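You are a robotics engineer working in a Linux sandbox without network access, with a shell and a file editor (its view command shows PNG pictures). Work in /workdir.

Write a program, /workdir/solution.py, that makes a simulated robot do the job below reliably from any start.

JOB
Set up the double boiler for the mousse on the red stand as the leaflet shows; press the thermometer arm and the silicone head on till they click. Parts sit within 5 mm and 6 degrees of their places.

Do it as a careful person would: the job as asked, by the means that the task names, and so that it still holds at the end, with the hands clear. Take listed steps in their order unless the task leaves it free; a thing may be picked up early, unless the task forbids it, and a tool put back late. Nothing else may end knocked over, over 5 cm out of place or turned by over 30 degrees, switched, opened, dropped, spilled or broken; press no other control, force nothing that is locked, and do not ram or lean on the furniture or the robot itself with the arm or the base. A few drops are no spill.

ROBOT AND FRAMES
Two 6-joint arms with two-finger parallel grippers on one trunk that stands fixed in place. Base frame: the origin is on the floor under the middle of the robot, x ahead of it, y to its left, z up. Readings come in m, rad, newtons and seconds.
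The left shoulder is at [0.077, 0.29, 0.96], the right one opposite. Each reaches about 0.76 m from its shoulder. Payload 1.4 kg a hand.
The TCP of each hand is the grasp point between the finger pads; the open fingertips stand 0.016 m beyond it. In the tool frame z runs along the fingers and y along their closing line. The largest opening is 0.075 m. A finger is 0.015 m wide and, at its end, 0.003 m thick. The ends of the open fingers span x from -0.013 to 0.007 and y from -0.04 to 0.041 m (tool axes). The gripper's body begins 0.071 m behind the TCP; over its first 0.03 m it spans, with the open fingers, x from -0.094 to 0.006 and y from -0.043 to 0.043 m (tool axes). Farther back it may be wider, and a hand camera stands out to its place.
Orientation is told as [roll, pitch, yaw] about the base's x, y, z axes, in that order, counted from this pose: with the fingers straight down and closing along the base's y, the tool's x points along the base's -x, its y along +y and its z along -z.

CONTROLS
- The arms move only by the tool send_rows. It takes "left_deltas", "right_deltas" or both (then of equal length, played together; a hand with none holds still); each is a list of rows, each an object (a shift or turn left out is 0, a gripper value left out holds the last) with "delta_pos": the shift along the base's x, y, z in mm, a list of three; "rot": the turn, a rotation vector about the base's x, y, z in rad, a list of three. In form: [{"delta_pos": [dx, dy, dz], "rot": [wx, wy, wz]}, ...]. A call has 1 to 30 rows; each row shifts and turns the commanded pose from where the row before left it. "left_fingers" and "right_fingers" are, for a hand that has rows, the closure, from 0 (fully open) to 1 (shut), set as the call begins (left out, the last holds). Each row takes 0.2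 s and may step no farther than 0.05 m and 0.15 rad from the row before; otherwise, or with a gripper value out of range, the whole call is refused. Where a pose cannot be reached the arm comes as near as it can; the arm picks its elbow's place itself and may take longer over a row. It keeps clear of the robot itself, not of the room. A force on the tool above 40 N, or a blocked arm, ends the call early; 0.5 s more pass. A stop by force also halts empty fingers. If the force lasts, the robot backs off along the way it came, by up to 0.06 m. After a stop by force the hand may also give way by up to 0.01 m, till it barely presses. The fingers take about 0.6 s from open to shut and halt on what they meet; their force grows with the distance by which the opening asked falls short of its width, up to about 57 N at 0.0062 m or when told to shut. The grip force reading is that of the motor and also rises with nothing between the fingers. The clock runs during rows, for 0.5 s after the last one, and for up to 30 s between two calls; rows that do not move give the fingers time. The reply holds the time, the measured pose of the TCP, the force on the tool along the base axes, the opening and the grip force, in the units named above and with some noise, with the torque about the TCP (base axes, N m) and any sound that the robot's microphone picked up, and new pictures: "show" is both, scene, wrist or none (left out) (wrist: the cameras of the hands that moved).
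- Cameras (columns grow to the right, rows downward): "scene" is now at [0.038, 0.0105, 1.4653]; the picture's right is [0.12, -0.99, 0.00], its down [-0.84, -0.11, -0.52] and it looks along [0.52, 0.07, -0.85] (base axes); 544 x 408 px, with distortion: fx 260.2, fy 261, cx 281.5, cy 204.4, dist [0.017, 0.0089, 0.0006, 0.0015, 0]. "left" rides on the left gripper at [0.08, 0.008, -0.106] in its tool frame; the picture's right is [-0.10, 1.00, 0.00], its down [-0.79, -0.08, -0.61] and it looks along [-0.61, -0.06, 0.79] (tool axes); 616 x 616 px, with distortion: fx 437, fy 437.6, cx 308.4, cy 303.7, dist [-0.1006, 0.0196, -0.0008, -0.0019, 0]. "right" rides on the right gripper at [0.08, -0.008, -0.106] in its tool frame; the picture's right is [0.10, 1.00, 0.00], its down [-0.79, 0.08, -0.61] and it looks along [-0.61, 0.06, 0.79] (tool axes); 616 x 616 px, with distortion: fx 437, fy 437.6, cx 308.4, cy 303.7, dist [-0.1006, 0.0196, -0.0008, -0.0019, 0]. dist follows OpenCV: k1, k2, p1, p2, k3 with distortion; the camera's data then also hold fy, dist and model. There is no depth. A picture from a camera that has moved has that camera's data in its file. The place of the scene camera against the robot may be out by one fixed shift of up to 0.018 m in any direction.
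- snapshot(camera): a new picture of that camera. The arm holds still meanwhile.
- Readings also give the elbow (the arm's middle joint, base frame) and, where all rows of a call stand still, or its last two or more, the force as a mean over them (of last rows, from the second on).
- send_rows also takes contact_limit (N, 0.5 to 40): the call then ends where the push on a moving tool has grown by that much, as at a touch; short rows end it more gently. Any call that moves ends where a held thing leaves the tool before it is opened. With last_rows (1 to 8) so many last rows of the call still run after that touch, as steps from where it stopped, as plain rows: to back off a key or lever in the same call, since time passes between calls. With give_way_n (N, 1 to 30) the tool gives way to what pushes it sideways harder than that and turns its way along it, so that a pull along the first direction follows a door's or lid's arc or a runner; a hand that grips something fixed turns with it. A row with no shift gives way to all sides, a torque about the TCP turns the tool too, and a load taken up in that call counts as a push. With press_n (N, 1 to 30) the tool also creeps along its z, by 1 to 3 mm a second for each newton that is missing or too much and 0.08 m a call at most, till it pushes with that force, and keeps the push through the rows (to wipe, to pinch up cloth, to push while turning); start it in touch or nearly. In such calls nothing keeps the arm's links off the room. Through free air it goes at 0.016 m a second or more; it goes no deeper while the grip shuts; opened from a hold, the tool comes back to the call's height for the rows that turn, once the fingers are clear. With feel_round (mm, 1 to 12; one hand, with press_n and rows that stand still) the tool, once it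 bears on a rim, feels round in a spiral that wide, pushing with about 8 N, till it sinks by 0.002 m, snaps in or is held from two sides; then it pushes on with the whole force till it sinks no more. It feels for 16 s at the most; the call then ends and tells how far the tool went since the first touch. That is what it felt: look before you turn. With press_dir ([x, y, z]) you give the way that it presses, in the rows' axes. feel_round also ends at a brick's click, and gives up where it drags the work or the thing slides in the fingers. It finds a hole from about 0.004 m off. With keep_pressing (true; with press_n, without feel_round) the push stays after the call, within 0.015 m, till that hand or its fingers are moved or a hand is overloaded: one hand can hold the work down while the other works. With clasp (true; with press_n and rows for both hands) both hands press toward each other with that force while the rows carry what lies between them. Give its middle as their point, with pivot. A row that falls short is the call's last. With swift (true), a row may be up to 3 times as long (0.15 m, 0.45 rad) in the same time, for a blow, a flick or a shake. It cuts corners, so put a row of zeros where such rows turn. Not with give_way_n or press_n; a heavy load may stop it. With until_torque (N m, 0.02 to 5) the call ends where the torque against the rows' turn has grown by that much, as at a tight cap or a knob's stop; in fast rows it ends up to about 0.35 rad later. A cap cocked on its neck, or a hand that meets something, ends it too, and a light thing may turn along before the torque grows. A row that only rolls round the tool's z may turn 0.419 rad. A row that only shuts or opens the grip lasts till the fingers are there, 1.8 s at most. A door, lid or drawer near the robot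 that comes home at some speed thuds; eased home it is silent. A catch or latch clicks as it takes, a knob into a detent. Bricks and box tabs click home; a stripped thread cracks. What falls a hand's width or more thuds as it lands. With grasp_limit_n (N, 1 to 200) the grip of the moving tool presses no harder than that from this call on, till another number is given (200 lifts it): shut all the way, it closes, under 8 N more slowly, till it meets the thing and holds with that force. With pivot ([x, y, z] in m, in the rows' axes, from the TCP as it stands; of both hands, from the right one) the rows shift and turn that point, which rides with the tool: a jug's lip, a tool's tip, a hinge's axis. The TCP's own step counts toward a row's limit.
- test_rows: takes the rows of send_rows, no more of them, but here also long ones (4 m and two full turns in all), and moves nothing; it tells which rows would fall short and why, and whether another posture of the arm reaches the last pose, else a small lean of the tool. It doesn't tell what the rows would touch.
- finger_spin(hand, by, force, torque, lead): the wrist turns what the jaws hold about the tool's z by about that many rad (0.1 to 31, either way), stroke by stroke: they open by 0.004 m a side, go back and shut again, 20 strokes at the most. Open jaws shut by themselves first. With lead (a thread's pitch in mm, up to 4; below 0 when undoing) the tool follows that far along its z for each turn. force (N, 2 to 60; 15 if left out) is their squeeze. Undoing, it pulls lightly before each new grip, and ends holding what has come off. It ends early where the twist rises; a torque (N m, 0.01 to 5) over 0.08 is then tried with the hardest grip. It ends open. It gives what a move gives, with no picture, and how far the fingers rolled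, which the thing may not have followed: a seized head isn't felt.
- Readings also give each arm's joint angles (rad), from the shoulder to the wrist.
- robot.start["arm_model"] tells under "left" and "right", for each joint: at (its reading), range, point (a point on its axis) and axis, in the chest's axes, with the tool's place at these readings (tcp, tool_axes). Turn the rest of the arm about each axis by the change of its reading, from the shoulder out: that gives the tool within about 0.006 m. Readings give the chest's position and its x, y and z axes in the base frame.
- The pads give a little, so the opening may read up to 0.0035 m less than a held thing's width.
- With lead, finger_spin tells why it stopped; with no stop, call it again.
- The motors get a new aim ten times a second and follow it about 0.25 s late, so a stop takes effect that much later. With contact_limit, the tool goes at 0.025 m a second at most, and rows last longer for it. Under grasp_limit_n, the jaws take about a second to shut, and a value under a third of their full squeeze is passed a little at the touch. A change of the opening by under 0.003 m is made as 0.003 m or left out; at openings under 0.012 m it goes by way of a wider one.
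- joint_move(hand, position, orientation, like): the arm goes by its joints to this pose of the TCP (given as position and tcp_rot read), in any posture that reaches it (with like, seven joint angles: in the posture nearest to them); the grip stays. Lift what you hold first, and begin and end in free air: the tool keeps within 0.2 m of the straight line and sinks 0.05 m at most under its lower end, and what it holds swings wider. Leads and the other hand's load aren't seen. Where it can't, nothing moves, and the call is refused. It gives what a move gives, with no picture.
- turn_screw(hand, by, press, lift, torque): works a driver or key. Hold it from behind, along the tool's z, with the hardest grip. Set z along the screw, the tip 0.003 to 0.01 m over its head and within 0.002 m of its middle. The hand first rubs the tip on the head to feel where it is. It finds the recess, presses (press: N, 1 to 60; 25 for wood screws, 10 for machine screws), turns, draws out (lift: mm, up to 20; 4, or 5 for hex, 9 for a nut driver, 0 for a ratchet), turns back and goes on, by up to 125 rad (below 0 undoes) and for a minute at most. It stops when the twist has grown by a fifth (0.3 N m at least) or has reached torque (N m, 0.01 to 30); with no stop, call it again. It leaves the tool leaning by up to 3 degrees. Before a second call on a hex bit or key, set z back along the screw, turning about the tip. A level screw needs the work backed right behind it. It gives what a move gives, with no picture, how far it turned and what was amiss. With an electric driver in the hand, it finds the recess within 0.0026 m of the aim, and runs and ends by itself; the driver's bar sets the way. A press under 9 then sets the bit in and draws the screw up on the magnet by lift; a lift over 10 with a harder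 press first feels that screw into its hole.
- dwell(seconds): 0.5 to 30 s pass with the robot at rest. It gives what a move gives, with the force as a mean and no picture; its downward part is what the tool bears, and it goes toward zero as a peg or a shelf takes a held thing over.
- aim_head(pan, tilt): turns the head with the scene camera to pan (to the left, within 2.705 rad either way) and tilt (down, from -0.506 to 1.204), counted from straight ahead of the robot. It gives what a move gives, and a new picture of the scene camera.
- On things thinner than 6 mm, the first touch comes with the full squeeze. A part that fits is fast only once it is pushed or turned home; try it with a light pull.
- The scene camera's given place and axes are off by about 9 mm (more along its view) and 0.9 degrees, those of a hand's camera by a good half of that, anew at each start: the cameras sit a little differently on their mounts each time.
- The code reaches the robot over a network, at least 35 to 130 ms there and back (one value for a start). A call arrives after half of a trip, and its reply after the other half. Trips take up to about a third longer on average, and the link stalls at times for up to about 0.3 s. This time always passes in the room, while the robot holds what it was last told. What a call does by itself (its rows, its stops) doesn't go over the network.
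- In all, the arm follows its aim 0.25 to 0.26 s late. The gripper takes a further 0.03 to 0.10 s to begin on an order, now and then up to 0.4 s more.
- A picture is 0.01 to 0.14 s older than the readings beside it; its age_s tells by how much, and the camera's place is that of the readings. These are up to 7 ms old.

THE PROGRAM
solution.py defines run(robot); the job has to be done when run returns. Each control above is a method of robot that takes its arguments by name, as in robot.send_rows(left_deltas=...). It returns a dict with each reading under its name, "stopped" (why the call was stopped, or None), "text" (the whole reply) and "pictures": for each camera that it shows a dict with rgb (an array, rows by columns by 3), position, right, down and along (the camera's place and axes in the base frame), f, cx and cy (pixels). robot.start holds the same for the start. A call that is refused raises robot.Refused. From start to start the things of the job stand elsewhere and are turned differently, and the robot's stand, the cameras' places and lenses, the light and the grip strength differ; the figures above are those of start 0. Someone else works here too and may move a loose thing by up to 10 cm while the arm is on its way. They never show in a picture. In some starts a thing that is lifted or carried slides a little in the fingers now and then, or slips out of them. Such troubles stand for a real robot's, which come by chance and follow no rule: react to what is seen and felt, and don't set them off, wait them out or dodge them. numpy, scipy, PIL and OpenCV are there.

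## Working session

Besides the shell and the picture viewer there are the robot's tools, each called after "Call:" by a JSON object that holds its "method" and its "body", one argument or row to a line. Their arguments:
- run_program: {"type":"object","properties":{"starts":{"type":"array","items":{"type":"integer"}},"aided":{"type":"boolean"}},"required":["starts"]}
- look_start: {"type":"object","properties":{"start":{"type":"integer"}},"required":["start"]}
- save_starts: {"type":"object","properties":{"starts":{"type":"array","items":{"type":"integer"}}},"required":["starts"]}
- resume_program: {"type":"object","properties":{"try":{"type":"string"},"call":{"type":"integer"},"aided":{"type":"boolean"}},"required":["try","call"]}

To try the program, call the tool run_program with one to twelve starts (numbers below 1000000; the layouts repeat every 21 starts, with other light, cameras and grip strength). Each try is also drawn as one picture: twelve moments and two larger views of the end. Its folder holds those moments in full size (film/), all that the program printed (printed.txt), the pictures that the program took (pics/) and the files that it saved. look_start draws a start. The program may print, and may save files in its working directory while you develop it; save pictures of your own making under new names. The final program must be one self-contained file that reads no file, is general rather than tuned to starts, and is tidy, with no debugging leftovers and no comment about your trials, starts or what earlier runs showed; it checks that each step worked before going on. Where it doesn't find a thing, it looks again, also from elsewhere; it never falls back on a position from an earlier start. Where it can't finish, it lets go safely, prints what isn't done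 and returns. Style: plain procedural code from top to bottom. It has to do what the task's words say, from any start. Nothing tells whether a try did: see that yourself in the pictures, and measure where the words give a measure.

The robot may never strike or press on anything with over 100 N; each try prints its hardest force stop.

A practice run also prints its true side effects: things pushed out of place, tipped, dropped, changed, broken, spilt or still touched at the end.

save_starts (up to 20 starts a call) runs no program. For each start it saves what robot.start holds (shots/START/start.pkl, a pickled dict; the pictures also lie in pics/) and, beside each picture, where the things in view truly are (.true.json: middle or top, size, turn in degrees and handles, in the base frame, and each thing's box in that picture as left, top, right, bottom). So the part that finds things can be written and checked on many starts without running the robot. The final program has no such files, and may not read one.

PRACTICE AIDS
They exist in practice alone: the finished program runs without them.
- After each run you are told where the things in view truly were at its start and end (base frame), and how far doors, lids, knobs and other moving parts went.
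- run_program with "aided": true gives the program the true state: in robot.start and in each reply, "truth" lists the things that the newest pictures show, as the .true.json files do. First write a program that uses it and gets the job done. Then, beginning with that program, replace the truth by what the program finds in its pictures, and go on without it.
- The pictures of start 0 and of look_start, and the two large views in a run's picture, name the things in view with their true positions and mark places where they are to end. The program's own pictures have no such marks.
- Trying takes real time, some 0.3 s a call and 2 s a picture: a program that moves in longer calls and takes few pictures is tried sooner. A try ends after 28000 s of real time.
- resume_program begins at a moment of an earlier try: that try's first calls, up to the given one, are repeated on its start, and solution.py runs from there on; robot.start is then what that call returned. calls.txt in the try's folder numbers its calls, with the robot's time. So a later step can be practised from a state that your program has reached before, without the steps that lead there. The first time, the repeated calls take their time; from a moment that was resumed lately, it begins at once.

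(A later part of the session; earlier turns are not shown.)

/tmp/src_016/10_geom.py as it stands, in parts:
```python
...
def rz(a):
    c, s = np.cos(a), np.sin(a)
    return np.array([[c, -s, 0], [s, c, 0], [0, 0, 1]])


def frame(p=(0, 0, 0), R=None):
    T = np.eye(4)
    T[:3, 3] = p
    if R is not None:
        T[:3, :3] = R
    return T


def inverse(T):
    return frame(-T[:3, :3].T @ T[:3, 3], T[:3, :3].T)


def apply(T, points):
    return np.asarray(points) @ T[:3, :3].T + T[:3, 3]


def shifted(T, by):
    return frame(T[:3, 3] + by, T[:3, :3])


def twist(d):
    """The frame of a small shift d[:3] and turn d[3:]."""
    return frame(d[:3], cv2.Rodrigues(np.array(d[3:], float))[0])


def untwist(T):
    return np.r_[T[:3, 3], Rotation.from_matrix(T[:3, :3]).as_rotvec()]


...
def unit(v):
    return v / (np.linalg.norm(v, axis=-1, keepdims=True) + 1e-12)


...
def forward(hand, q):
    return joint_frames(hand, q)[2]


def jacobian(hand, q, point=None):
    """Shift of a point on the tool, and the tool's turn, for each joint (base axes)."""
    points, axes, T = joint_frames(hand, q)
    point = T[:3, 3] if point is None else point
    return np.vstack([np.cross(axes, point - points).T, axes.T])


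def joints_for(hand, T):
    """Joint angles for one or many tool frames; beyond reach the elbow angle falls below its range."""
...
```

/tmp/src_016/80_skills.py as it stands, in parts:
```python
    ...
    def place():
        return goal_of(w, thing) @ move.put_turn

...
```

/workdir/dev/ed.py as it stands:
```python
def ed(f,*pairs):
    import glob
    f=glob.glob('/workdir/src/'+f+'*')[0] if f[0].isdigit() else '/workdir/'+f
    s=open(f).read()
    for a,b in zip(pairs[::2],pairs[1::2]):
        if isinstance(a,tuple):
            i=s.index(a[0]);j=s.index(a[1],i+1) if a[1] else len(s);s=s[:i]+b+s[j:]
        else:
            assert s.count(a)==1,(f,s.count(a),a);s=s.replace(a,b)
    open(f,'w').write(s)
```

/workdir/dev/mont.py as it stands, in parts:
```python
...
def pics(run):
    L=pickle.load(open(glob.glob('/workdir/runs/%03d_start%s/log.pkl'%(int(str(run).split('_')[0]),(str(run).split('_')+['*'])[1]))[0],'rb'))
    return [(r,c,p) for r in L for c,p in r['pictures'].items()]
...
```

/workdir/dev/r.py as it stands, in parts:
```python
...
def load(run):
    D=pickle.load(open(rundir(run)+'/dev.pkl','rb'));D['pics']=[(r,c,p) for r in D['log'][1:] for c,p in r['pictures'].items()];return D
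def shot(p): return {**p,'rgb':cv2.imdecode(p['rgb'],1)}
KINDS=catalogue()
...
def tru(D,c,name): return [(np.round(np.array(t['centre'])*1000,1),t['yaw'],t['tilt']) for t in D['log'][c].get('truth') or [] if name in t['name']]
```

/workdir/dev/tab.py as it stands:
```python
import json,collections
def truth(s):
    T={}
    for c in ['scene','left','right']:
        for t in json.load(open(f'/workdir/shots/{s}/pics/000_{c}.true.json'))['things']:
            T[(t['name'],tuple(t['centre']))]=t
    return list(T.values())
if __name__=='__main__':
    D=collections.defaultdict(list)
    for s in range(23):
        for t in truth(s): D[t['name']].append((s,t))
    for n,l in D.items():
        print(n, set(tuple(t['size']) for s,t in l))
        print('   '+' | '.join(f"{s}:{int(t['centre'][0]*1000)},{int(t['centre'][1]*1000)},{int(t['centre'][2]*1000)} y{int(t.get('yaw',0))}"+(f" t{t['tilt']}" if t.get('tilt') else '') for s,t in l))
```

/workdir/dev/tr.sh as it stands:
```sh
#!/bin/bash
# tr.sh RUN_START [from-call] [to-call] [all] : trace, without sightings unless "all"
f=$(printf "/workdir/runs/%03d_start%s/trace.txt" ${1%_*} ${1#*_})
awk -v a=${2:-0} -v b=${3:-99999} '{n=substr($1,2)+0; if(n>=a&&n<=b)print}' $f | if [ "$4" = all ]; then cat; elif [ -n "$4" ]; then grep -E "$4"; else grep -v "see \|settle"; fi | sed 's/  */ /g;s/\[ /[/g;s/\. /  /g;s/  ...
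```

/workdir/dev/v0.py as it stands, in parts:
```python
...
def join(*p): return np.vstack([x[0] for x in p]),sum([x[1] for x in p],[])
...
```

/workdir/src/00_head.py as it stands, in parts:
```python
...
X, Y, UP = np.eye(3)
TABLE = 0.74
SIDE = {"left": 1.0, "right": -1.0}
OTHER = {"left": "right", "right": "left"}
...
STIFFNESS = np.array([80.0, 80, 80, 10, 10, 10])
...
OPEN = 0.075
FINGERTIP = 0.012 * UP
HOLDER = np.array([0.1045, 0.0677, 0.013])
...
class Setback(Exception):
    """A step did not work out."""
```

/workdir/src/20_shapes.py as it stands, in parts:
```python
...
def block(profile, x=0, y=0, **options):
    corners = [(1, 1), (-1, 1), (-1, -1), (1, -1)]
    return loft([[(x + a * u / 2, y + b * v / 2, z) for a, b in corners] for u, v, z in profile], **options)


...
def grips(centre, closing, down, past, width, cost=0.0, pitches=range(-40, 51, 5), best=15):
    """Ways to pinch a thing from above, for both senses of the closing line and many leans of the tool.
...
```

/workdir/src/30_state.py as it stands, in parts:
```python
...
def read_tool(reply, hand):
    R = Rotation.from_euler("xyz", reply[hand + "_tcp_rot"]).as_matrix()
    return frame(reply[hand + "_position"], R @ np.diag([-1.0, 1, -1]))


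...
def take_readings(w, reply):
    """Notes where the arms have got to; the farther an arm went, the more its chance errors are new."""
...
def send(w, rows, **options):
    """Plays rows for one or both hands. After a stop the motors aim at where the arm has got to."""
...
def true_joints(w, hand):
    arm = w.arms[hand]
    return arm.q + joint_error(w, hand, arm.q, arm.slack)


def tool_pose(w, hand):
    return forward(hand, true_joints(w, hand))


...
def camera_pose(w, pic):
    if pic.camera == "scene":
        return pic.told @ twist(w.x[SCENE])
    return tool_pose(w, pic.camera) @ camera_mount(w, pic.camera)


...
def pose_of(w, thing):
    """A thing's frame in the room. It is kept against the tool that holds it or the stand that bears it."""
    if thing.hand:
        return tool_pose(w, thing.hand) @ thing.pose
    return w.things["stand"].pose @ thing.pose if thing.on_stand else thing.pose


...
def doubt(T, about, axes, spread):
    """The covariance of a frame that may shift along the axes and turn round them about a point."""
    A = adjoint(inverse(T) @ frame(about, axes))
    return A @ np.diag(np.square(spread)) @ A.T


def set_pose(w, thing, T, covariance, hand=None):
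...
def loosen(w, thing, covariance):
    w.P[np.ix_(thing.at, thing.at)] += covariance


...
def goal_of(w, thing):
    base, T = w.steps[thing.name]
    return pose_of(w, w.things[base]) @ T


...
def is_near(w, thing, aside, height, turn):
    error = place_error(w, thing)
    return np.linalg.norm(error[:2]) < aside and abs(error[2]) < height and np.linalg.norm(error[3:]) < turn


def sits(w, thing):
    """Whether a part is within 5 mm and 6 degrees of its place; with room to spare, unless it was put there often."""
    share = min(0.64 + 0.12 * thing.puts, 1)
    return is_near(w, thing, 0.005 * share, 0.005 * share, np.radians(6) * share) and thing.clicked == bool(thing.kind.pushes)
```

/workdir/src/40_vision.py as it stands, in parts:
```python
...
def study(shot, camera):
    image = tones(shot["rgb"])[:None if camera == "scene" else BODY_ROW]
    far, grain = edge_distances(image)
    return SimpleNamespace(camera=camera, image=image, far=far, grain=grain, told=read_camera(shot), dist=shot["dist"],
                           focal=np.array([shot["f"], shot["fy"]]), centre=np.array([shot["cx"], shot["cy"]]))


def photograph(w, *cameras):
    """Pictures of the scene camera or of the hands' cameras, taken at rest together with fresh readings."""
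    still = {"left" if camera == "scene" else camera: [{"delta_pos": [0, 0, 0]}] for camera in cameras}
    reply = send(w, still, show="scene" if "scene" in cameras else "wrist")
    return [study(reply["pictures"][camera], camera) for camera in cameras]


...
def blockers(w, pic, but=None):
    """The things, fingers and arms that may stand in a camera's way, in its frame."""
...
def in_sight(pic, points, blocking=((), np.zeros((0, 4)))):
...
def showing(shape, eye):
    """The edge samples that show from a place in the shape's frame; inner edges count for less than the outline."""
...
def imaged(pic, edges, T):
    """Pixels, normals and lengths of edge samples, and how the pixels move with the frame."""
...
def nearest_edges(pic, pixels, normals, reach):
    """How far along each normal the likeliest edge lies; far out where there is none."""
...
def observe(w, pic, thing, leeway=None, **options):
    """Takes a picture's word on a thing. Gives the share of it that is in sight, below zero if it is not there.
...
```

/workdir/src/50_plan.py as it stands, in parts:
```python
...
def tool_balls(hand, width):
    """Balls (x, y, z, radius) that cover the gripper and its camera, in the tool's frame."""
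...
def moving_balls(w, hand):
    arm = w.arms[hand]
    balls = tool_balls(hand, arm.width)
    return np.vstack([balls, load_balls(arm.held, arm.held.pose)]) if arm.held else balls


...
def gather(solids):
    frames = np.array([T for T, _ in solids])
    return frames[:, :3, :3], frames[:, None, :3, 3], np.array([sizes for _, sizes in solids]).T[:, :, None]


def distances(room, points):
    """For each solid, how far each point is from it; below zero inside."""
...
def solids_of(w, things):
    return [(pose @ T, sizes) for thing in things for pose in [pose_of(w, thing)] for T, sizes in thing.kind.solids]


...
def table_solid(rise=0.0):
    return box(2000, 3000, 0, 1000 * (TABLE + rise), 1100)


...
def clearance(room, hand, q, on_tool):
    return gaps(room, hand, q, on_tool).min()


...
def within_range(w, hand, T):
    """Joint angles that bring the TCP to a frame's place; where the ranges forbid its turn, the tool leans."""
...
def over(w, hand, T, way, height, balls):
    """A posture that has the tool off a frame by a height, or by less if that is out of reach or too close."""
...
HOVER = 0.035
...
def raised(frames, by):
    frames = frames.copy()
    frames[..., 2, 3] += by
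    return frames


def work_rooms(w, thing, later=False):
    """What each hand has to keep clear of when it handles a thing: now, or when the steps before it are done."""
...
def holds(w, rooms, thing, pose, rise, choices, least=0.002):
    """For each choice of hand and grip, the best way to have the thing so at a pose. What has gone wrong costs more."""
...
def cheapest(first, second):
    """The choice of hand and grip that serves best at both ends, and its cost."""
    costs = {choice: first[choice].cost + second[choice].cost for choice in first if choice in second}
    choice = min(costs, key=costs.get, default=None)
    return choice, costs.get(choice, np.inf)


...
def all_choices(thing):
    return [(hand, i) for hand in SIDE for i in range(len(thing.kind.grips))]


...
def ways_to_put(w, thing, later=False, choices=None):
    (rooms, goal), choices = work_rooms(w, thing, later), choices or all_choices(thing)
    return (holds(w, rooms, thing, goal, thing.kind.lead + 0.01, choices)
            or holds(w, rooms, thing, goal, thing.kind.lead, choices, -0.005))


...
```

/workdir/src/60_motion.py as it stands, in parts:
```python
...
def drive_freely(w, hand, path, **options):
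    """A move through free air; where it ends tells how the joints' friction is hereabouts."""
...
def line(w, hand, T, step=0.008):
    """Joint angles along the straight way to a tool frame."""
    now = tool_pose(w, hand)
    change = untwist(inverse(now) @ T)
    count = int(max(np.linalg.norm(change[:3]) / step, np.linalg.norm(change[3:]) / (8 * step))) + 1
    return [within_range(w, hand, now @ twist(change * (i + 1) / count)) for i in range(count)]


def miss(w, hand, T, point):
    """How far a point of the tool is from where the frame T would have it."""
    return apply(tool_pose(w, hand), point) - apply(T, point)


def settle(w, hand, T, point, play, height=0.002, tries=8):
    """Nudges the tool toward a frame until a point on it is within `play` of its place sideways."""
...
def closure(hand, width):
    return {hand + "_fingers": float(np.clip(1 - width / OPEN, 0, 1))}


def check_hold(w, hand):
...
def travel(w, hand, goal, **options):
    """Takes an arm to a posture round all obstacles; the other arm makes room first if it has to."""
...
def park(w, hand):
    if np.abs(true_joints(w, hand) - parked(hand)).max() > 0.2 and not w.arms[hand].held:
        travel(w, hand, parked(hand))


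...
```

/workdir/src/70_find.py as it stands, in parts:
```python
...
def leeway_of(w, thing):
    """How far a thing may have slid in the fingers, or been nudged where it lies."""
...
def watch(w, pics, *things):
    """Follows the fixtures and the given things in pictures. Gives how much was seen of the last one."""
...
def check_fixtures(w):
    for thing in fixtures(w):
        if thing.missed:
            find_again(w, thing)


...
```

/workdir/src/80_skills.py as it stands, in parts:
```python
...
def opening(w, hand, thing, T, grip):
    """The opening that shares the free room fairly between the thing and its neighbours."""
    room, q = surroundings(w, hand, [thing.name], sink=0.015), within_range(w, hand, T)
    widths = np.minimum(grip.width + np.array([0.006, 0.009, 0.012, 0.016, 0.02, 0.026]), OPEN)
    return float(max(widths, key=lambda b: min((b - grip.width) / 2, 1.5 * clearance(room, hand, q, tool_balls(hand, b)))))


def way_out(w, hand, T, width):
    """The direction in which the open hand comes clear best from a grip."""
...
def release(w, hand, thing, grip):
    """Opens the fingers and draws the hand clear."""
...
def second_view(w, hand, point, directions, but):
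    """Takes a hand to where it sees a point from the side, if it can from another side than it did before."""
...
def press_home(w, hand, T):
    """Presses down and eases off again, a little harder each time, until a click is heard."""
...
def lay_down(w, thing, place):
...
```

```bash
cd /workdir/dev && python3 - <<'E'
from r import *
D=load('21_27')
for c in range(388,396):
    e=D['log'][c];k=e['call'][1];r=k.get('left_deltas',[])
    print(c,e['stopped'],len(r),np.round(np.array(e['left_position'])*1000,1),e['left_tcp_rot'],e['left_contact_force'],np.sum([x['delta_pos'] for x in r],0).round(1) if r else '')
print([l for l in D['log'][391]['text'].split('\n') if 'stop' in l])
D=load('21_24')
for c in range(225,231):
    e=D['log'][c];k=e['call'][1];r=k.get('left_deltas',[])
    print(c,e['stopped'],len(r),np.round(np.array(e['left_position'])*1000,1),e['left_tcp_rot'],e['left_contact_force'],np.sum([x['delta_pos'] for x in r],0).round(1) if r else '')
E
./tr.sh 21_24 222 230 all | cut -c1-140; cat c3.py; python3 c3.py 21_24 225
```

```text
388 None 14 [600.5  96.2 914.8] [-0.175, -1.129, -0.897] [-2.9, 1.2, 0.6] [-1.9 -5.3  6.5]
389 None 17 [604.5 102.1 913.8] [-0.15, -1.127, -0.897] [-5.1, 1.0, 0.6] [ 2.9  4.2 -1.9]
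390 None 17 [611.8 105.2 910.2] [-0.084, -1.12, -0.932] [-1.7, 3.7, 0.5] [-5.4 -9.1  2.1]
391 stopped in row 11 (left hand): the arm was blocked (hand on something outside); the commanded pose is now the measured one 20 [611.5 108.2 906.1] [-0.028, -1.109, -0.972] [-0.8, 0.1, 2.2] [-0.4  0.1 18.5]
392 None 7 [588.2  95.2 922.5] [-0.29, -1.071, -0.792] [-1.1, 0.4, -2.4] [-19.  -19.9  54.8]
393 None 17 [541.8 123.6 986.2] [0.514, 0.173, -1.916] [-1.4, 1.7, -3.6] [-46.   34.1  59.3]
394 None 1 [541.4 124.4 986.8] [0.509, 0.18, -1.918] [0.1, 0.4, -2.4] [0 0 0]
395 None 13 [569.6 232.9 940. ] [-0.166, -0.904, -0.977] [-8.2, -1.5, -2.1] [ 29.2 108.2 -67.2]
['stops so far: 1', 'stopped in row 11 (left hand): the arm was blocked (hand on something outside); the commanded pose is now the measured one']
225 None 1 [500.7 103.6 823.5] [-0.108, -0.658, 0.578] [-0.3, 0.1, -2.9] [0 0 0]
226 None 5 [501.7 104.8 823.8] [-0.084, -0.91, 0.614] [0.6, 0.3, 11.8] [-26.3   0.6 -57. ]
227 None 6 [501.6 104.8 823.7] [-0.084, -0.913, 0.616] [2.0, -0.3, 13.9] [-11.9  -0.8 -14.3]
228 None 0 [502.9 106.7 826.3] [-0.082, -0.923, 0.619] [0.5, 0.0, 3.0] 
229 None 0 [502.9 106.5 826.6] [-0.082, -0.923, 0.619] [0.0, 0.9, 1.2] 
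230 None 1 [502.9 106.5 826.6] [-0.082, -0.923, 0.619] [0.3, 0.2, 1.3] [0 0 0]
[222 p73] sink to 0 push 3: [4 -5.3 6.8 -1.2 -0.9 0.1] F [1.3, -0.2, 7.4]
[225 p75] see l75 stand m0.86 w0.79 s2 sh0.20 [0.5 -1 0.8] [-0.2 -0.2 -0 ]
[225 p75] see r74 stand m0.89 w0.81 s1 sh0.67 [-0.9 -0 -1.1] [0 0.2 -0 ]
[225 p75] see r74 platter m1.00 w0.97 s1 sh0.44 [0.2 -0.2 0.2] [0 -0 -0.]
[225 p75] see l75 chunk 2 m0.70 w0.32 s14 sh0.83 [-0.9 0.8 2.7] [-1.2 16 -3.5]
[225 p75] see l75 chunk 2 m0.76 w0.47 s3 sh0.83 wide [5 3.1 1.1] [-1 14.2 -1.9]
[225 p75] see r74 chunk 2 m0.20 w0.12 s0 sh0.55 [0.2 0.1 -0 ] [0 0 -0.]
[225 p75] see r74 chunk 2 m0.74 w0.37 s7 sh0.63 wide [5.1 3.3 9.5] [-0.3 -3.9 0.3]
[228 p75] settle False n3 [17.1 8 29.8] bias [-2.9 0.6 1 -7.4 1.1 -2.1]
[230 p77] see l77 stand m0.73 w0.68 s1 sh0.12 [-0.5 -0.3 -0 ] [-0.1 0 0 ]
[230 p77] see l77 stand m0.78 w0.70 s0 sh0.11 wide [0.1 -0.3 -0.3] [-0 0 0.7]
[230 p77] see r76 stand m0.86 w0.79 s2 sh0.58 [-0.6 -0.4 -0.1] [-0 0.1 0.2]
[230 p77] see r76 platter m0.98 w0.93 s1 sh0.65 [-0.2 -0 -0.2] [-0.1 -0 0.1]
[230 p77] see l77 chunk 2 m0.55 w0.31 s0 sh0.79 [-1.2 -0.6 0.4] [0 0.4 -0.2]
[230 p77] see l77 chunk 2 m0.84 w0.30 s1 sh0.63 wide [-1.8 -1.7 -2.7] [-0.3 -1.8 -0.3]
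[230 p77] see r76 chunk 2 m0.41 w0.29 s0 sh0.23 [-0.4 -0.2 -0 ] [-0 0.1 -0 ]
[230 p77] see r76 chunk 2 m0.58 w0.50 s1 sh0.27 wide [0 0.2 3.3] [-0.3 -1.3 0.4]
# c3.py RUN CALL.. : nearest solids to the tool at the end of a call, in the tool's frame
from r import *
D=load(sys.argv[1])
for c in map(int,sys.argv[2:]):
    st=[e['state'] for e in D['log'][:c+1] if 'state' in e][-1];w=world_at(D,st);d=D['log'][c]['drive'];h=d['h'];wd=D['log'][c][h+'_width'];T=forward(h,d['q'])
    B=arm_balls(h,d['q'],tool_balls(h,wd));out=[]
    for t in known(w):
        if t.hand: continue
        g=(distances(gather(solids_of(w,[t])),B[:,:3])-B[:,3]).min(0);k=g.argmin();E=apply(pose_of(w,t),t.kind.edges[:,:3]);e=E[np.linalg.norm(E-B[k,:3],axis=1).argmin()]
        out.append((round(g[k]*1000,1),t.name,'ball',(np.r_[apply(inverse(T),B[k,:3]),B[k,3]]*1000).round(),'pt',(apply(inverse(T),e)*1000).round()))
    print(c,h,wd,'tip z',round((B[:,2]-B[:,3]).min()*1000,1));[print('  ',*o) for o in sorted(out,key=lambda o:o[0])[:4]]Traceback (most recent call last):
  File "/workdir/dev/c3.py", line 5, in <module>
    st=[e['state'] for e in D['log'][:c+1] if 'state' in e][-1];w=world_at(D,st);d=D['log'][c]['drive'];h=d['h'];wd=D['log'][c][h+'_width'];T=forward(h,d['q'])
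                                                                                   ~~~~~~~~~~~^^^^^^^^^
KeyError: 'drive'
```

```bash
cd /workdir/dev && ./tr.sh 21_24 738 790 "sink|handle|head|REPLY|fingers|SETB|press|AGAIN|PLACED|MOVE" | cut -c1-175 | head -40; python3 - <<'E'
from r import *
D=load('21_24')
for c in (732,742,744): print(c,tru(D,c,'handle'),tru(D,c,'head'),tru(D,c,'stand'))
E
```

```text
[738 p218] REPLY stopped in row 11 (right hand): the arm was blocked; the commanded pose is now the measured one ['heard: snap']
[738 p218] press True [(951.6, 7), (945.1, 3), (944.6, 2), (933.6, 5)]
[740 p218] fingers right 75 -> 75.2 0.1
[742 p220] see l220 sp handle m0.97 w0.00 s1 sh0.32 [-0.4 -0.6 0 ] [-0.2 0 -2.9]
[742 p220] see r219 sp handle m0.72 w0.12 s0 sh0.29 [0.2 0.7 0.2] [0.1 0 0.3]
[742 p220] see r219 sp handle m0.96 w0.17 s2 sh0.29 wide [4.1 2.6 0.1] [0.9 0.4 2.9]
[742 p220] see l220 silicone head m0.94 w0.92 s0 sh1.00 [0.9 -0.1 0.7] [0 -0 -0.1]
[742 p220] see r219 silicone head m1.00 w0.99 s1 sh0.92 [0.4 -0.6 -0.2] [0.3 0.4 -0.1]
[742 p220] PLACED silicone head [-7.2 -0.3 -0.2 0.2 -0.3 0.8] click MISSED
[742 p220] AGAIN silicone head
[744 p221] see l221 silicone head m0.97 w0.82 s1 sh1.00 [0.2 0.4 -0.2] [0 -0.1 -0.1]
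[744 p221] AGAIN done silicone head [0.1 0.3 -0.1] [-7.2 -0.3 -0.3 0.2 -0.4 0.8]
[744 p221] MOVE beech sp right final True cost 5.8 grip [0 0 198.] from [383 -376.2 761 ] to [565.4 -31.7 746.9] q [-6 73 35 62 88 -11.] [40 44 115 -81 130 -8.]
[757 p223] fingers right 0 -> 45.2 24.9
[777 p231] sink to 32 push 3: [-1.4 -0.4 30.3 -0.2 0.3 0 ] F [-0.2, 0.0, 2.0]
[779 p231] sink to 0 push 4: [-0.4 -0.4 -1.7 -0.3 0.2 -0 ] F [-2.8, -2.4, 5.3]
[781 p231] fingers right 62 -> 62.4 0.0
[783 p233] PLACED beech sp [-0.5 0.3 -0.5 0.2 -0.1 -0.4] 
732 [(array([574., -90., 837.]), -90.0, 0)] [(array([576., -90., 973.]), -92.0, 1)] [(array([522.,  41., 821.]), -90.0, 0)]
742 [(array([575., -90., 837.]), -90.0, 0)] [(array([575., -91., 936.]), -91.0, 0)] [(array([522.,  41., 821.]), -90.0, 0)]
744 [(array([575., -90., 837.]), -90.0, 0)] [(array([575., -91., 936.]), -91.0, 0)] [(array([522.,  41., 821.]), -90.0, 0)]
```

```bash
cd /workdir/dev && cat > h1.py <<'E'
# apparent swelling of the handle's outline by section, in the fits of past runs
from r import *
name=sys.argv[1];K=KINDS[name]
for run in sys.argv[2:]:
    D=load(run);best={}
    for n,nm,T,m in D['ev']:
        if nm==name and m>0.8 and n>=0 and n not in best: best[n]=T
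    out=[]
    for n,T in best.items():
        r,c,p=D['pics'][n]
        if c=='scene': continue
        pic=study(shot(p),c);eye=inverse(T)[:3,3];E=showing(K,eye);E=E[in_sight(pic,apply(T,E[:,:3]))]
        px,no,le,mv=imaged(pic,E,T);off=nearest_edges(pic,px,no,3);J=np.einsum('ni,nij->nj',no,mv)
        res=[]
        for lo,hi,hw in [(.02,.145,.0099),(.15,.17,.006)]:
            v=[]
            for s in (1,-1):
                k=(E[:,2]>lo)&(E[:,2]<hi)&(s*E[:,1]>hw)&(np.abs(E[:,5])>.99)&(off<9)&(E[:,13]>.001)
                v.append(np.median(s*off[k]/J[k,1])*1000 if k.sum()>4 else np.nan)
            res.append(sum(v))
        if abs(unit(eye[:2])[0])>.8: out.append(f"{n}:{np.degrees(np.arctan(eye[1]/eye[0])):.0f}° {res[0]:.1f}/{res[1]:.1f}")
    print(run,' '.join(out))
E
python3 h1.py "spatula handle" 21_24 21_25 21_26 21_28
```

```text
21_24 14:-5° 0.1/0.2 15:-7° 0.1/-0.2 187:4° 0.0/-0.3 188:4° -0.0/-0.4 189:2° 0.5/0.2 190:4° 0.1/-0.1 191:6° -0.0/-0.3 192:6° -0.4/-0.6 194:6° -0.1/-0.6 195:4° 0.1/-0.3 196:3° 0.0/-0.5 197:5° -0.0/-0.8 199:5° -0.0/-0.9 201:5° -0.0/-0.9 203:3° 0.1/-0.7 209:7° nan/-0.4 211:4° 0.0/-0.2 213:5° 0.2/-0.4 215:4° -0.1/-0.3 217:5° nan/-0.3 219:4° -0.0/nan
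21_25 12:24° 0.6/0.8 14:21° 0.2/nan 15:12° 0.2/0.3 18:-6° 0.3/nan 19:7° 0.1/0.0 124:5° 0.1/0.0 125:3° -0.0/-0.2 126:4° -0.0/-0.4 128:2° -0.1/-0.8 130:2° -0.1/-0.7 132:2° -0.2/-0.7 134:2° -0.1/-0.6 142:6° nan/-0.4
21_26 26:5° 0.6/-0.1 27:14° 0.2/-1.7 30:3° 0.8/0.5 32:4° 0.2/0.1 170:4° 0.2/-0.1 171:2° 0.0/-0.4 172:0° 0.0/-0.6 174:-6° 0.1/-0.7 176:-6° -0.1/-0.8 178:-6° -0.1/-0.8 180:-7° 0.1/-0.5 189:-1° nan/-0.3 191:0° nan/-0.3 193:-1° nan/-0.2 195:1° nan/-0.3 197:1° 0.2/nan
21_28 14:-1° 0.5/0.2 19:-1° 0.4/0.2 166:3° 0.1/-0.3 167:3° -0.0/-0.4 168:3° -0.1/nan 170:1° -0.4/nan 172:1° -0.3/nan 174:0° -0.3/nan 176:-2° -0.1/-0.7 184:6° nan/-0.3 186:3° nan/-0.2
```

```bash
cd /workdir/dev && cp -r ../src /tmp/src_c5 && python3 - <<'E'
from ed import ed
ed('20','''            found.append(SimpleNamespace(tool=tool, centre=centre, width=width / 1000,''','''            found.append(SimpleNamespace(tool=tool, centre=centre, down=down, width=width / 1000,''',
'''press: the push that seats it; pushes: where shut fingers can press on it, if it has to click.''','''press: the push that seats it; mouth and glass: radius and height of a vessel's opening.''',
'grips=[], pushes=[],','grips=[], clicks=False,','glass=False, mouth','glass=None, mouth',
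'vessel=True, glass=True)','vessel=True, glass=(0.0716, 0.066))',
('''                  + [grips((0, 30, 7), UP, down''','''        rests=[0, 90, -90]'''),'''                  + [grips((0, y, 7), UP, down, 7, 14, y / 7) for y in (17, 35) for down in (X, -X)], []),
''','rests=[0, 90, -90], lead','rests=[0, 90, -90], clicks=True, lead',
'''        pushes=grips((0, 0, 76), Y, -UP, 0, 0, pitches=range(0, 81, 5), best=30),
        turns=2, rests=[90], stops=[90], floor=0.02, lead=0.028, play=0.0007, press=3, colour=(0.05, -0.02, 0.095))''',
'''        turns=2, rests=[90], stops=[90], floor=0.02, clicks=True, lead=0.028, play=0.0007, press=3,
        colour=(0.05, -0.02, 0.095))''',
'(212, 47.6, 0.2), ','',
'[block([(5.7, 14, 0), (9, 20, 6), (9, 20, 148.5)]), block([(4, 12.7, 148.5), (4, 12.7, 172), (2.5, 8, 177)])],',
'''[block([(5.7, 14, 0), (9, 19.8, 6), (9, 19.8, 148.5)]),
         block([(4, 12.1, 148.5), (4, 12.1, 172), (2.5, 8, 177)])],''')
ed('30',('def send(','def weight_torque'),'''def send(w, rows, **options):
    """Plays rows for one or both hands. After a call that was cut short, both arms are aimed at where they are."""
    reply = take_readings(w, w.robot.send_rows(**{hand + "_deltas": rows[hand] for hand in rows}, **options))
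    reply["whole"] = not reply["stopped"] and "out of reach" not in reply["text"]
    for hand in () if reply["whole"] else SIDE:
        w.arms[hand].aim = joints_for(hand, read_tool(reply, hand))
        with suppress(w.robot.Refused):
            take_readings(w, w.robot.joint_move(hand=hand, position=reply[hand + "_position"],
                                                orientation=reply[hand + "_tcp_rot"], like=reply[hand + "_joint angles"]))
    return reply


''',
('def place_error(','def is_near'),'''def nearest_alike(thing, T, other):
    """Of the frames in which a thing looks as it does in T, the one that is nearest to another."""
    R, step = T[:3, :3].T @ other[:3, :3], 2 * np.pi / thing.kind.turns
    angle = np.arctan2(R[1, 0] - R[0, 1], R[0, 0] + R[1, 1])
    return T @ frame(R=rz(angle if thing.kind.turns > 10 else step * round(angle / step)))


def home_of(w, thing):
    return nearest_alike(thing, goal_of(w, thing), pose_of(w, thing))


def place_error(w, thing):
    """Shift of a part's middle and its turn, against its place."""
    T = inverse(home_of(w, thing)) @ pose_of(w, thing)
    return np.r_[apply(T, thing.kind.middle) - thing.kind.middle, untwist(T)[3:]]


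''','thing.clicked == bool(thing.kind.pushes)','thing.clicked == thing.kind.clicks','clicked=False, pushed=False, puts=0','clicked=False, pressed=False, puts=0')
ed('40',('def blockers(','    balls = []'),'''def blockers(w, pic, but=None):
    """The things, fingers and arms that may hide a thing from a camera, in its frame. Only large things show through glass."""
    to_camera = inverse(camera_pose(w, pic))
    shapes = [(shape, to_camera @ pose_of(w, thing), None if but and but.kind.glass else shape.mouth or shape.glass)
              for thing in known(w) for shape in [thing.kind]
              if thing is not but and (not shape.glass or (but and but.kind.radius < 0.07))]
''')
ed('50','''[(92, 9 * SIDE[hand], -121, 23), (55, 0, -121, 9), (20, 0, -121, 9)]''','''[(92, 9 * SIDE[hand], -121, 27), (55, 0, -121, 12), (20, 0, -121, 12)]''',
'(-44, 0, z, 34)','(-44, 0, z, 37)','(x, y, -85, 18)','(x, y, -85, 20)',
'(thing.kind.grips + thing.kind.pushes)[i]','thing.kind.grips[i]',
'pose=poses[k], tool=tools[k])','pose=poses[k], gap=gap)',
('def ways_to_pick(','    return holds(w, rooms, thing, pose, 0.015'),'''def ways_to_pick(w, thing, later=False, choices=None):
    rooms, pose, choices = work_rooms(w, thing, later)[0], pose_of(w, thing), choices or all_choices(thing)
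''',
('    return SimpleNamespace(choice=choice, hand','def order_chunks'),'''    return new_move(thing, choice, picks[choice], None if final else end.pose)


def can_press(thing, grip):
    return thing.kind.clicks and np.linalg.norm(grip.centre[:2]) < 0.02


def choose_press(w, thing):
    """A grip in which to press home a part that sits loosely on its place, or None."""
    choices = [choice for choice in all_choices(thing) if can_press(thing, thing.kind.grips[choice[1]])]
    if not choices or thing.pressed or not is_near(w, thing, 0.005, 0.7 * thing.kind.lead, 0.2):
        return None
    picks = ways_to_pick(w, thing, choices=choices)
    choice = cheapest(picks, picks)[0]
    return choice and new_move(thing, choice, picks[choice])


''',
'def choose_move(','''def new_move(thing, choice, way, stop=None):
    hand, i = choice
    return SimpleNamespace(choice=choice, hand=hand, grip=thing.kind.grips[i], start=way.pose, gap=way.gap, stop=stop)


def choose_move(''',
'end, final, detour = puts.get(choice), True, 3','stop, detour = None, 3',
'choice, best, end, final = first, cost, stops[first], False','choice, best, stop = first, cost, stops[first].pose',
'None if final else end.pose','stop',
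'def surroundings(','''def supports(w):
    """The table and the boards that things may lie on."""
    return gather([table_solid()] + solids_of(w, [thing for thing in known(w) if thing.kind.flat]))


def surroundings(''')
ed('60','''        if not drive_freely(w, hand, line(w, hand, T)):
            break''','''        if (i > 2 and np.linalg.norm(off) > 0.007) or not drive_freely(w, hand, line(w, hand, T)):
            break''',
'if not thing.kind.glass and thing.name not in but])','if thing.name not in but])')
ed('70','''    boards = gather([table_solid()] + solids_of(w, [other for other in known(w) if other.kind.flat and thing.kind.grips]))
''','''    boards = supports(w) if thing.kind.grips else gather([table_solid()])
''',
'''        if abs(thing.seen) > 0.18 and not thing.hand:''','''        if len(pics) > 1 and thing.name in w.steps:
            observe(w, pics[0], thing, least=least)
        if abs(thing.seen) > 0.18 and not thing.hand:''')
ed('80',('def pick(','    settle(w, hand, shifted(T, HOVER'),'''def grip_frame(w, thing, move):
    """Where the tool has to be to grip a thing: short of touching what it lies on, and well down a thin utensil."""
    pose = nearest_alike(thing, pose_of(w, thing), move.start)
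    T, balls = pose @ move.grip.tool, tool_balls(move.hand, move.grip.width + 0.008)
    spare = (distances(supports(w), apply(T, balls[:, :3])) - balls[:, 3]).min()
    sunk = min(distances(supports(w), apply(pose, thing.kind.points)).min(), 0)
    deeper = np.clip(spare - 0.002, 0, 0.003) if thing.kind.floor else np.clip(spare - sunk, -0.004, 0)
    return shifted(T, deeper * pose[:3, :3] @ move.grip.down)


def pick(w, thing, move):
    """Goes over a thing, looks at it twice on the way down, and grips it."""
    hand, grip = move.hand, move.grip
    arm = w.arms[hand]
    park(w, OTHER[hand])
    planned = T = grip_frame(w, thing, move)
    width = opening(w, hand, thing, T, grip)
    way = way_out(w, hand, T, width)
    for height, fingers in [(0.09, OPEN), (HOVER, max(width, 0.04))]:
        travel(w, hand, over(w, hand, T, way, height, tool_balls(hand, fingers)), **closure(hand, fingers))
        watch(w, photograph(w, hand), thing)
        if thing.missed:
            raise Setback(f"the {thing.name} is not where it was")
        T, room = grip_frame(w, thing, move), work_rooms(w, thing)[0][hand]
        gap = clearance(room, hand, within_range(w, hand, T), tool_balls(hand, grip.width + 0.008))
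        change = np.linalg.norm(untwist(inverse(planned) @ T) * [1, 1, 1, 0.06, 0.06, 0.06])
        if change > 0.015 or gap < min(move.gap - 0.003, -0.001):
            raise Setback(f"the {thing.name} lies differently")
''',
('    off = untwist(inverse(tool_pose(w, hand)) @ T) * [1, 0, 1','def second_view'),'''    origin = nearest_alike(thing, pose_of(w, thing), move.start)
    pose = twist(untwist(inverse(tool_pose(w, hand)) @ origin @ grip.tool) * [1, 0, 1, 0, 1, 0]) @ inverse(grip.tool)
    set_pose(w, thing, pose, doubt(pose, FINGERTIP, np.eye(3), [0.0015, 0.0007, 0.0015, 0.03, 0.03, 0.03]), hand)
    thing.handled = True
    arm.held, arm.grip, arm.hold_width, arm.origin, w.heard = thing, grip, arm.width, origin, ""


def lift(w, thing):
    """Raises a thing straight up, out of whatever it stands in; looks how it sits in the fingers, and ahead."""
    hand, pose, error = thing.hand, pose_of(w, thing), place_error(w, thing)
    depth = thing.kind.lead - error[2] if np.linalg.norm(error[:2]) < 0.02 else 0
    if thing.name == "thermometer" and pose[2, 2] > 0.9:
        depth = max(depth, TABLE + HOLDER[2] + thing.kind.lead - pose[2, 3])
    drive_freely(w, hand, line(w, hand, shifted(tool_pose(w, hand), (0.015 + max(depth, 0.02)) * UP), 0.006))
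    check_hold(w, hand)
    watch(w, photograph(w, hand), thing)
    watch(w, photograph(w, "scene"))


''',
('def line_up(','def sink('),'''def line_up(w, thing, directions):
    """Brings a held thing just over its place, as seen from its own hand and from two sides by the other one."""
    hand, kind = thing.hand, thing.kind
    stand, base, seen, misses = w.things["stand"], w.things[w.steps[thing.name][0]], 0, 0
    for i in range(6):
        if i < 2 or not seen:
            second_view(w, OTHER[hand], apply(goal_of(w, thing), (kind.lead + 0.012) * UP), directions, [thing.name])
        seen += watch(w, photograph(w, hand, OTHER[hand]), base, thing) > 0 and max(stand.seen, base.seen) > 0
        check_hold(w, hand)
        if stand.missed:
            seen, misses = 0, misses + 1
            if misses == 2:
                break
            continue
        T = raised(home_of(w, thing), kind.lead + (0.006 if seen else 0.02)) @ inverse(thing.pose)
        off = miss(w, hand, T, thing.pose[:3, 3])
        if i and seen and np.linalg.norm(off[:2]) < kind.play * (1 + i / 4) and off[2] < 0.005:
            break
        if not settle(w, hand, T, thing.pose[:3, 3], kind.play) and i:
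            return False
    return seen > 0


''',
'def sink(w, thing, place, height, push):','def sink(w, thing, height, push):',
'''over a place, leaning on it if it stays above; gives the height reached."""
    hand = thing.hand''','''over its place, leaning on it if it stays above; gives the height reached."""
    hand = thing.hand''',
('def push_on(','def lay_down('),'',
('def carry(',None),'''def carry(w, thing, move):
    """Takes a held thing over its place, in the turn in which it goes in best."""
    hand = thing.hand
    check_fixtures(w)
    way = ways_to_put(w, thing, choices=[move.choice]).get(move.choice)
    if not way:
        raise Setback(f"the place of the {thing.name} is out of reach in this grip")
    T = way.pose @ inverse(thing.pose)
    travel(w, hand, over(w, hand, T, UP, thing.kind.lead + 0.025, moving_balls(w, hand)))
    w.arms[hand].bound = [within_range(w, hand, T)]


def enter(w, thing, move):
    """Carries a lifted thing to its place and starts it into it. If the stand is gone, it waits aside meanwhile."""
    hand, lead, directions = thing.hand, thing.kind.lead, []
    aside = true_joints(w, hand)
    for _ in range(4):
        carry(w, thing, move)
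        if line_up(w, thing, directions):
            if sink(w, thing, home_of(w, thing), max(lead - 0.011, 0), 3) < max(lead - 0.005, 0.004):
                return
        w.arms[hand].bound = []
        park(w, OTHER[hand])
        loosen(w, thing, 2 * leeway_of(w, thing))
        lift(w, thing)
        if w.things["stand"].missed:
            travel(w, hand, aside)
    raise Setback(f"the {thing.name} does not go in")


def seat(w, thing):
    """Lowers a held thing all the way into its place, presses it home if it has to click, lets go and looks at it."""
    hand, kind, home = thing.hand, thing.kind, home_of(w, thing)
    arm = w.arms[hand]
    if kind.lead > 0.01:
        sink(w, thing, home, 0, kind.press)
    thing.pressed = can_press(thing, arm.grip)
    if thing.pressed:
        press_home(w, hand, home @ inverse(thing.pose))
    thing.clicked = kind.clicks and "snap" in w.heard
    release(w, hand, thing, arm.grip)
    arm.bound = []
    thing.puts += 1
    beside = [other for other in known(w) if other.on_stand and other is not thing
              and (other.kind is kind or other.name == w.steps[thing.name][0])]
    thing.missed = watch(w, photograph(w, hand, OTHER[hand]), *beside, thing) < 0.4 or not sits(w, thing)
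''')
ed('80','def sink(w, thing, height, push):','def sink(w, thing, place, height, push):','over its place, leaning','over a place, leaning',
'''    return "snap" in w.heard
''','')
ed('90',('            if thing.kind.pushes and','        except Setback as setback:\n            print(setback)\n            free_hands'),'''            press = choose_press(w, thing)
            move = press or choose_move(w, thing, early)
            pick(w, thing, move)
            if not press:
                lift(w, thing)
            if move.stop is not None:
                lay_down(w, thing, move.stop)
                if early:
                    return
                continue
            if not press:
                enter(w, thing, move)
            seat(w, thing)
''')
ed('60','''    arm, T = w.arms[hand], forward(hand, q)
    if not arm.held:
        return -push * jacobian(hand, q, apply(T, 0.015 * UP))[2] / STIFFNESS
    middle, foot = apply(T @ arm.held.pose, [arm.held.kind.middle, np.zeros(3)])
    weight = 9.81 * arm.held.kind.mass * carried
''','''    thing = w.arms[hand].held
    if not thing:
        return np.zeros(6)
    middle, foot = apply(forward(hand, q) @ thing.pose, [thing.kind.middle, np.zeros(3)])
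    weight = 9.81 * thing.kind.mass * carried
''')
E
cat p1.py; cat fb.py; cat s.py | head -50
```

```text
from s import *
for s in eval(sys.argv[1]):
    w=true_world(s);out=[];t0=time.time()
    for name in w.steps:
        t=w.things[name]
        if t.pose is not None:
          try:
            for k in range(3):
                m=choose_move(w,t);T=m.stop@m.grip.tool
                out.append(f"{name.split()[-1][:4]}:{m.hand[0]}{m.cost:.0f}"+(f"/{np.degrees(np.arccos(-T[2,2])):.0f}" if m.final else '>'))
                if m.final: break
                t.pose=m.stop
          except Setback as e: out.append('!!'+str(e).upper())
        t.pose=goal_of(w,t)
    print(s,f'{time.time()-t0:.0f}s',' '.join(out))

# ==== development: compare the survey with the truth, and mend it so that the try can go on
_NAME={'pot stand':'stand','small steel pot':'pot','small glass bowl':'bowl','yolk cup':'cup','chocolate chunk':'chunk','thermometer arm':'thermometer arm','dial thermometer':'thermometer','spatula handle':'spatula handle','silicone head':'silicone head','beech spatula':'beech spatula','utensil rest':'rest','chocolate platter':'platter','double boiler leaflet':'leaflet'}
def _truepose(k,t):
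    y=np.radians(t['yaw']);R=rz(y+np.pi/2);mid=np.array([0,0,t['size'][2]/2])
    if k in('spatula handle','silicone head','beech spatula'): R=R@ry(np.radians(t['tilt']))
    if k=='thermometer arm': mid[1]=.0385
    if k=='thermometer': R=rz(y)@ry(np.radians(t['tilt']))
    return frame(t['centre']-R@mid,R)
_find=find
def find(w,wanted):
    _find(w,wanted)
    if len(wanted)==1: return
    out={}
    for e in LOG:
        cur={}
        for t in e.get('truth') or []:
            if t['name'] in _NAME: cur.setdefault(_NAME[t['name']],[]).append(t)
        for k,v in cur.items():
            if len(v)>=len(out.get(k,[])): out[k]=v
    if not out: return
    G=w.things['stand'].pose@inverse(_truepose('stand',out['stand'][0]))
    for t in w.things.values():
        k=t.name.rstrip(' 123')
        if k not in out: continue
        P=[G@_truepose(k,u) for u in out[k]];d=lambda u,T:np.linalg.norm(middle_of(w,u)-apply(T,t.kind.middle)) if u.pose is not None else 9
        if min(d(t,T) for T in P)>(.03 if k=='leaflet' else .012):
            say('WRONG',t.name,round(1000*min(d(t,T) for T in P)),t.merits);print('WRONG',t.name)
            T=max(P,key=lambda T:min(d(u,T) for u in w.things.values() if u.kind is t.kind));t.pose=None;t.merits=[]
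            for _ in range(3):
                if t.pose is None:
                    pic=look_down(w,apply(T,t.kind.middle),np.array([0.27,0.33])+t.kind.radius)
                    if pic: take_stock(w,pic,[t]);confirm(w,[t])
            if t.pose is None: set_pose(w,t,T,np.eye(6)*1e-5);t.merits=[.9,.9];say('SEEDED',t.name)
import glob,sys,pickle,time
sys.path.insert(0,'/workdir/dev')
for _f in sorted(glob.glob('/workdir/src/*.py')): exec(compile(open(_f).read(),_f,'exec'))
from tab import truth
from mont import pics,grid
np.set_printoptions(precision=2,suppress=True,linewidth=200)
NAME={'pot stand':'stand','small steel pot':'pot','small glass bowl':'bowl','yolk cup':'cup','chocolate chunk':'chunk','thermometer arm':'thermometer arm','dial thermometer':'thermometer','spatula handle':'spatula handle','silicone head':'silicone head','beech spatula':'beech spatula','utensil rest':'rest','chocolate platter':'platter','double boiler leaflet':'leaflet'}
def truepose(k,t):
    y=np.radians(t['yaw']);R=rz(y+np.pi/2);mid=np.array([0,0,t['size'][2]/2])
    if k in('spatula handle','silicone head','beech spatula'): R=R@ry(np.radians(t['tilt']))
    if k=='thermometer arm': mid[1]=.0385
    if k=='thermometer': R=rz(y)@ry(np.radians(t['tilt']))
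    return frame(t['centre']-R@mid,R)
def true_world(s):
    w=new_world(SimpleNamespace(start=pickle.load(open(f'/workdir/shots/{s}/start.pkl','rb'))));n=0
    for t in truth(s):
        k=NAME.get(t['name'])
        if k=='chunk': n+=1;k=f'chunk {n}'
        if k: w.things[k].pose=truepose(k,t)
    if w.things['leaflet'].pose is None: w.things['leaflet'].pose=shifted(w.things['stand'].pose,[.245,0,0])
    w.clutter=0;P=np.vstack([apply(t.pose,t.kind.points) for t in known(w)]);w.left_limit=max(.42,P[:,1].max()+.02);w.table=ConvexHull(P[:,:2]).equations
    for t in known(w): t.first=t.pose
    for h in SIDE: w.arms[h].q=parked(h)
    return w
```

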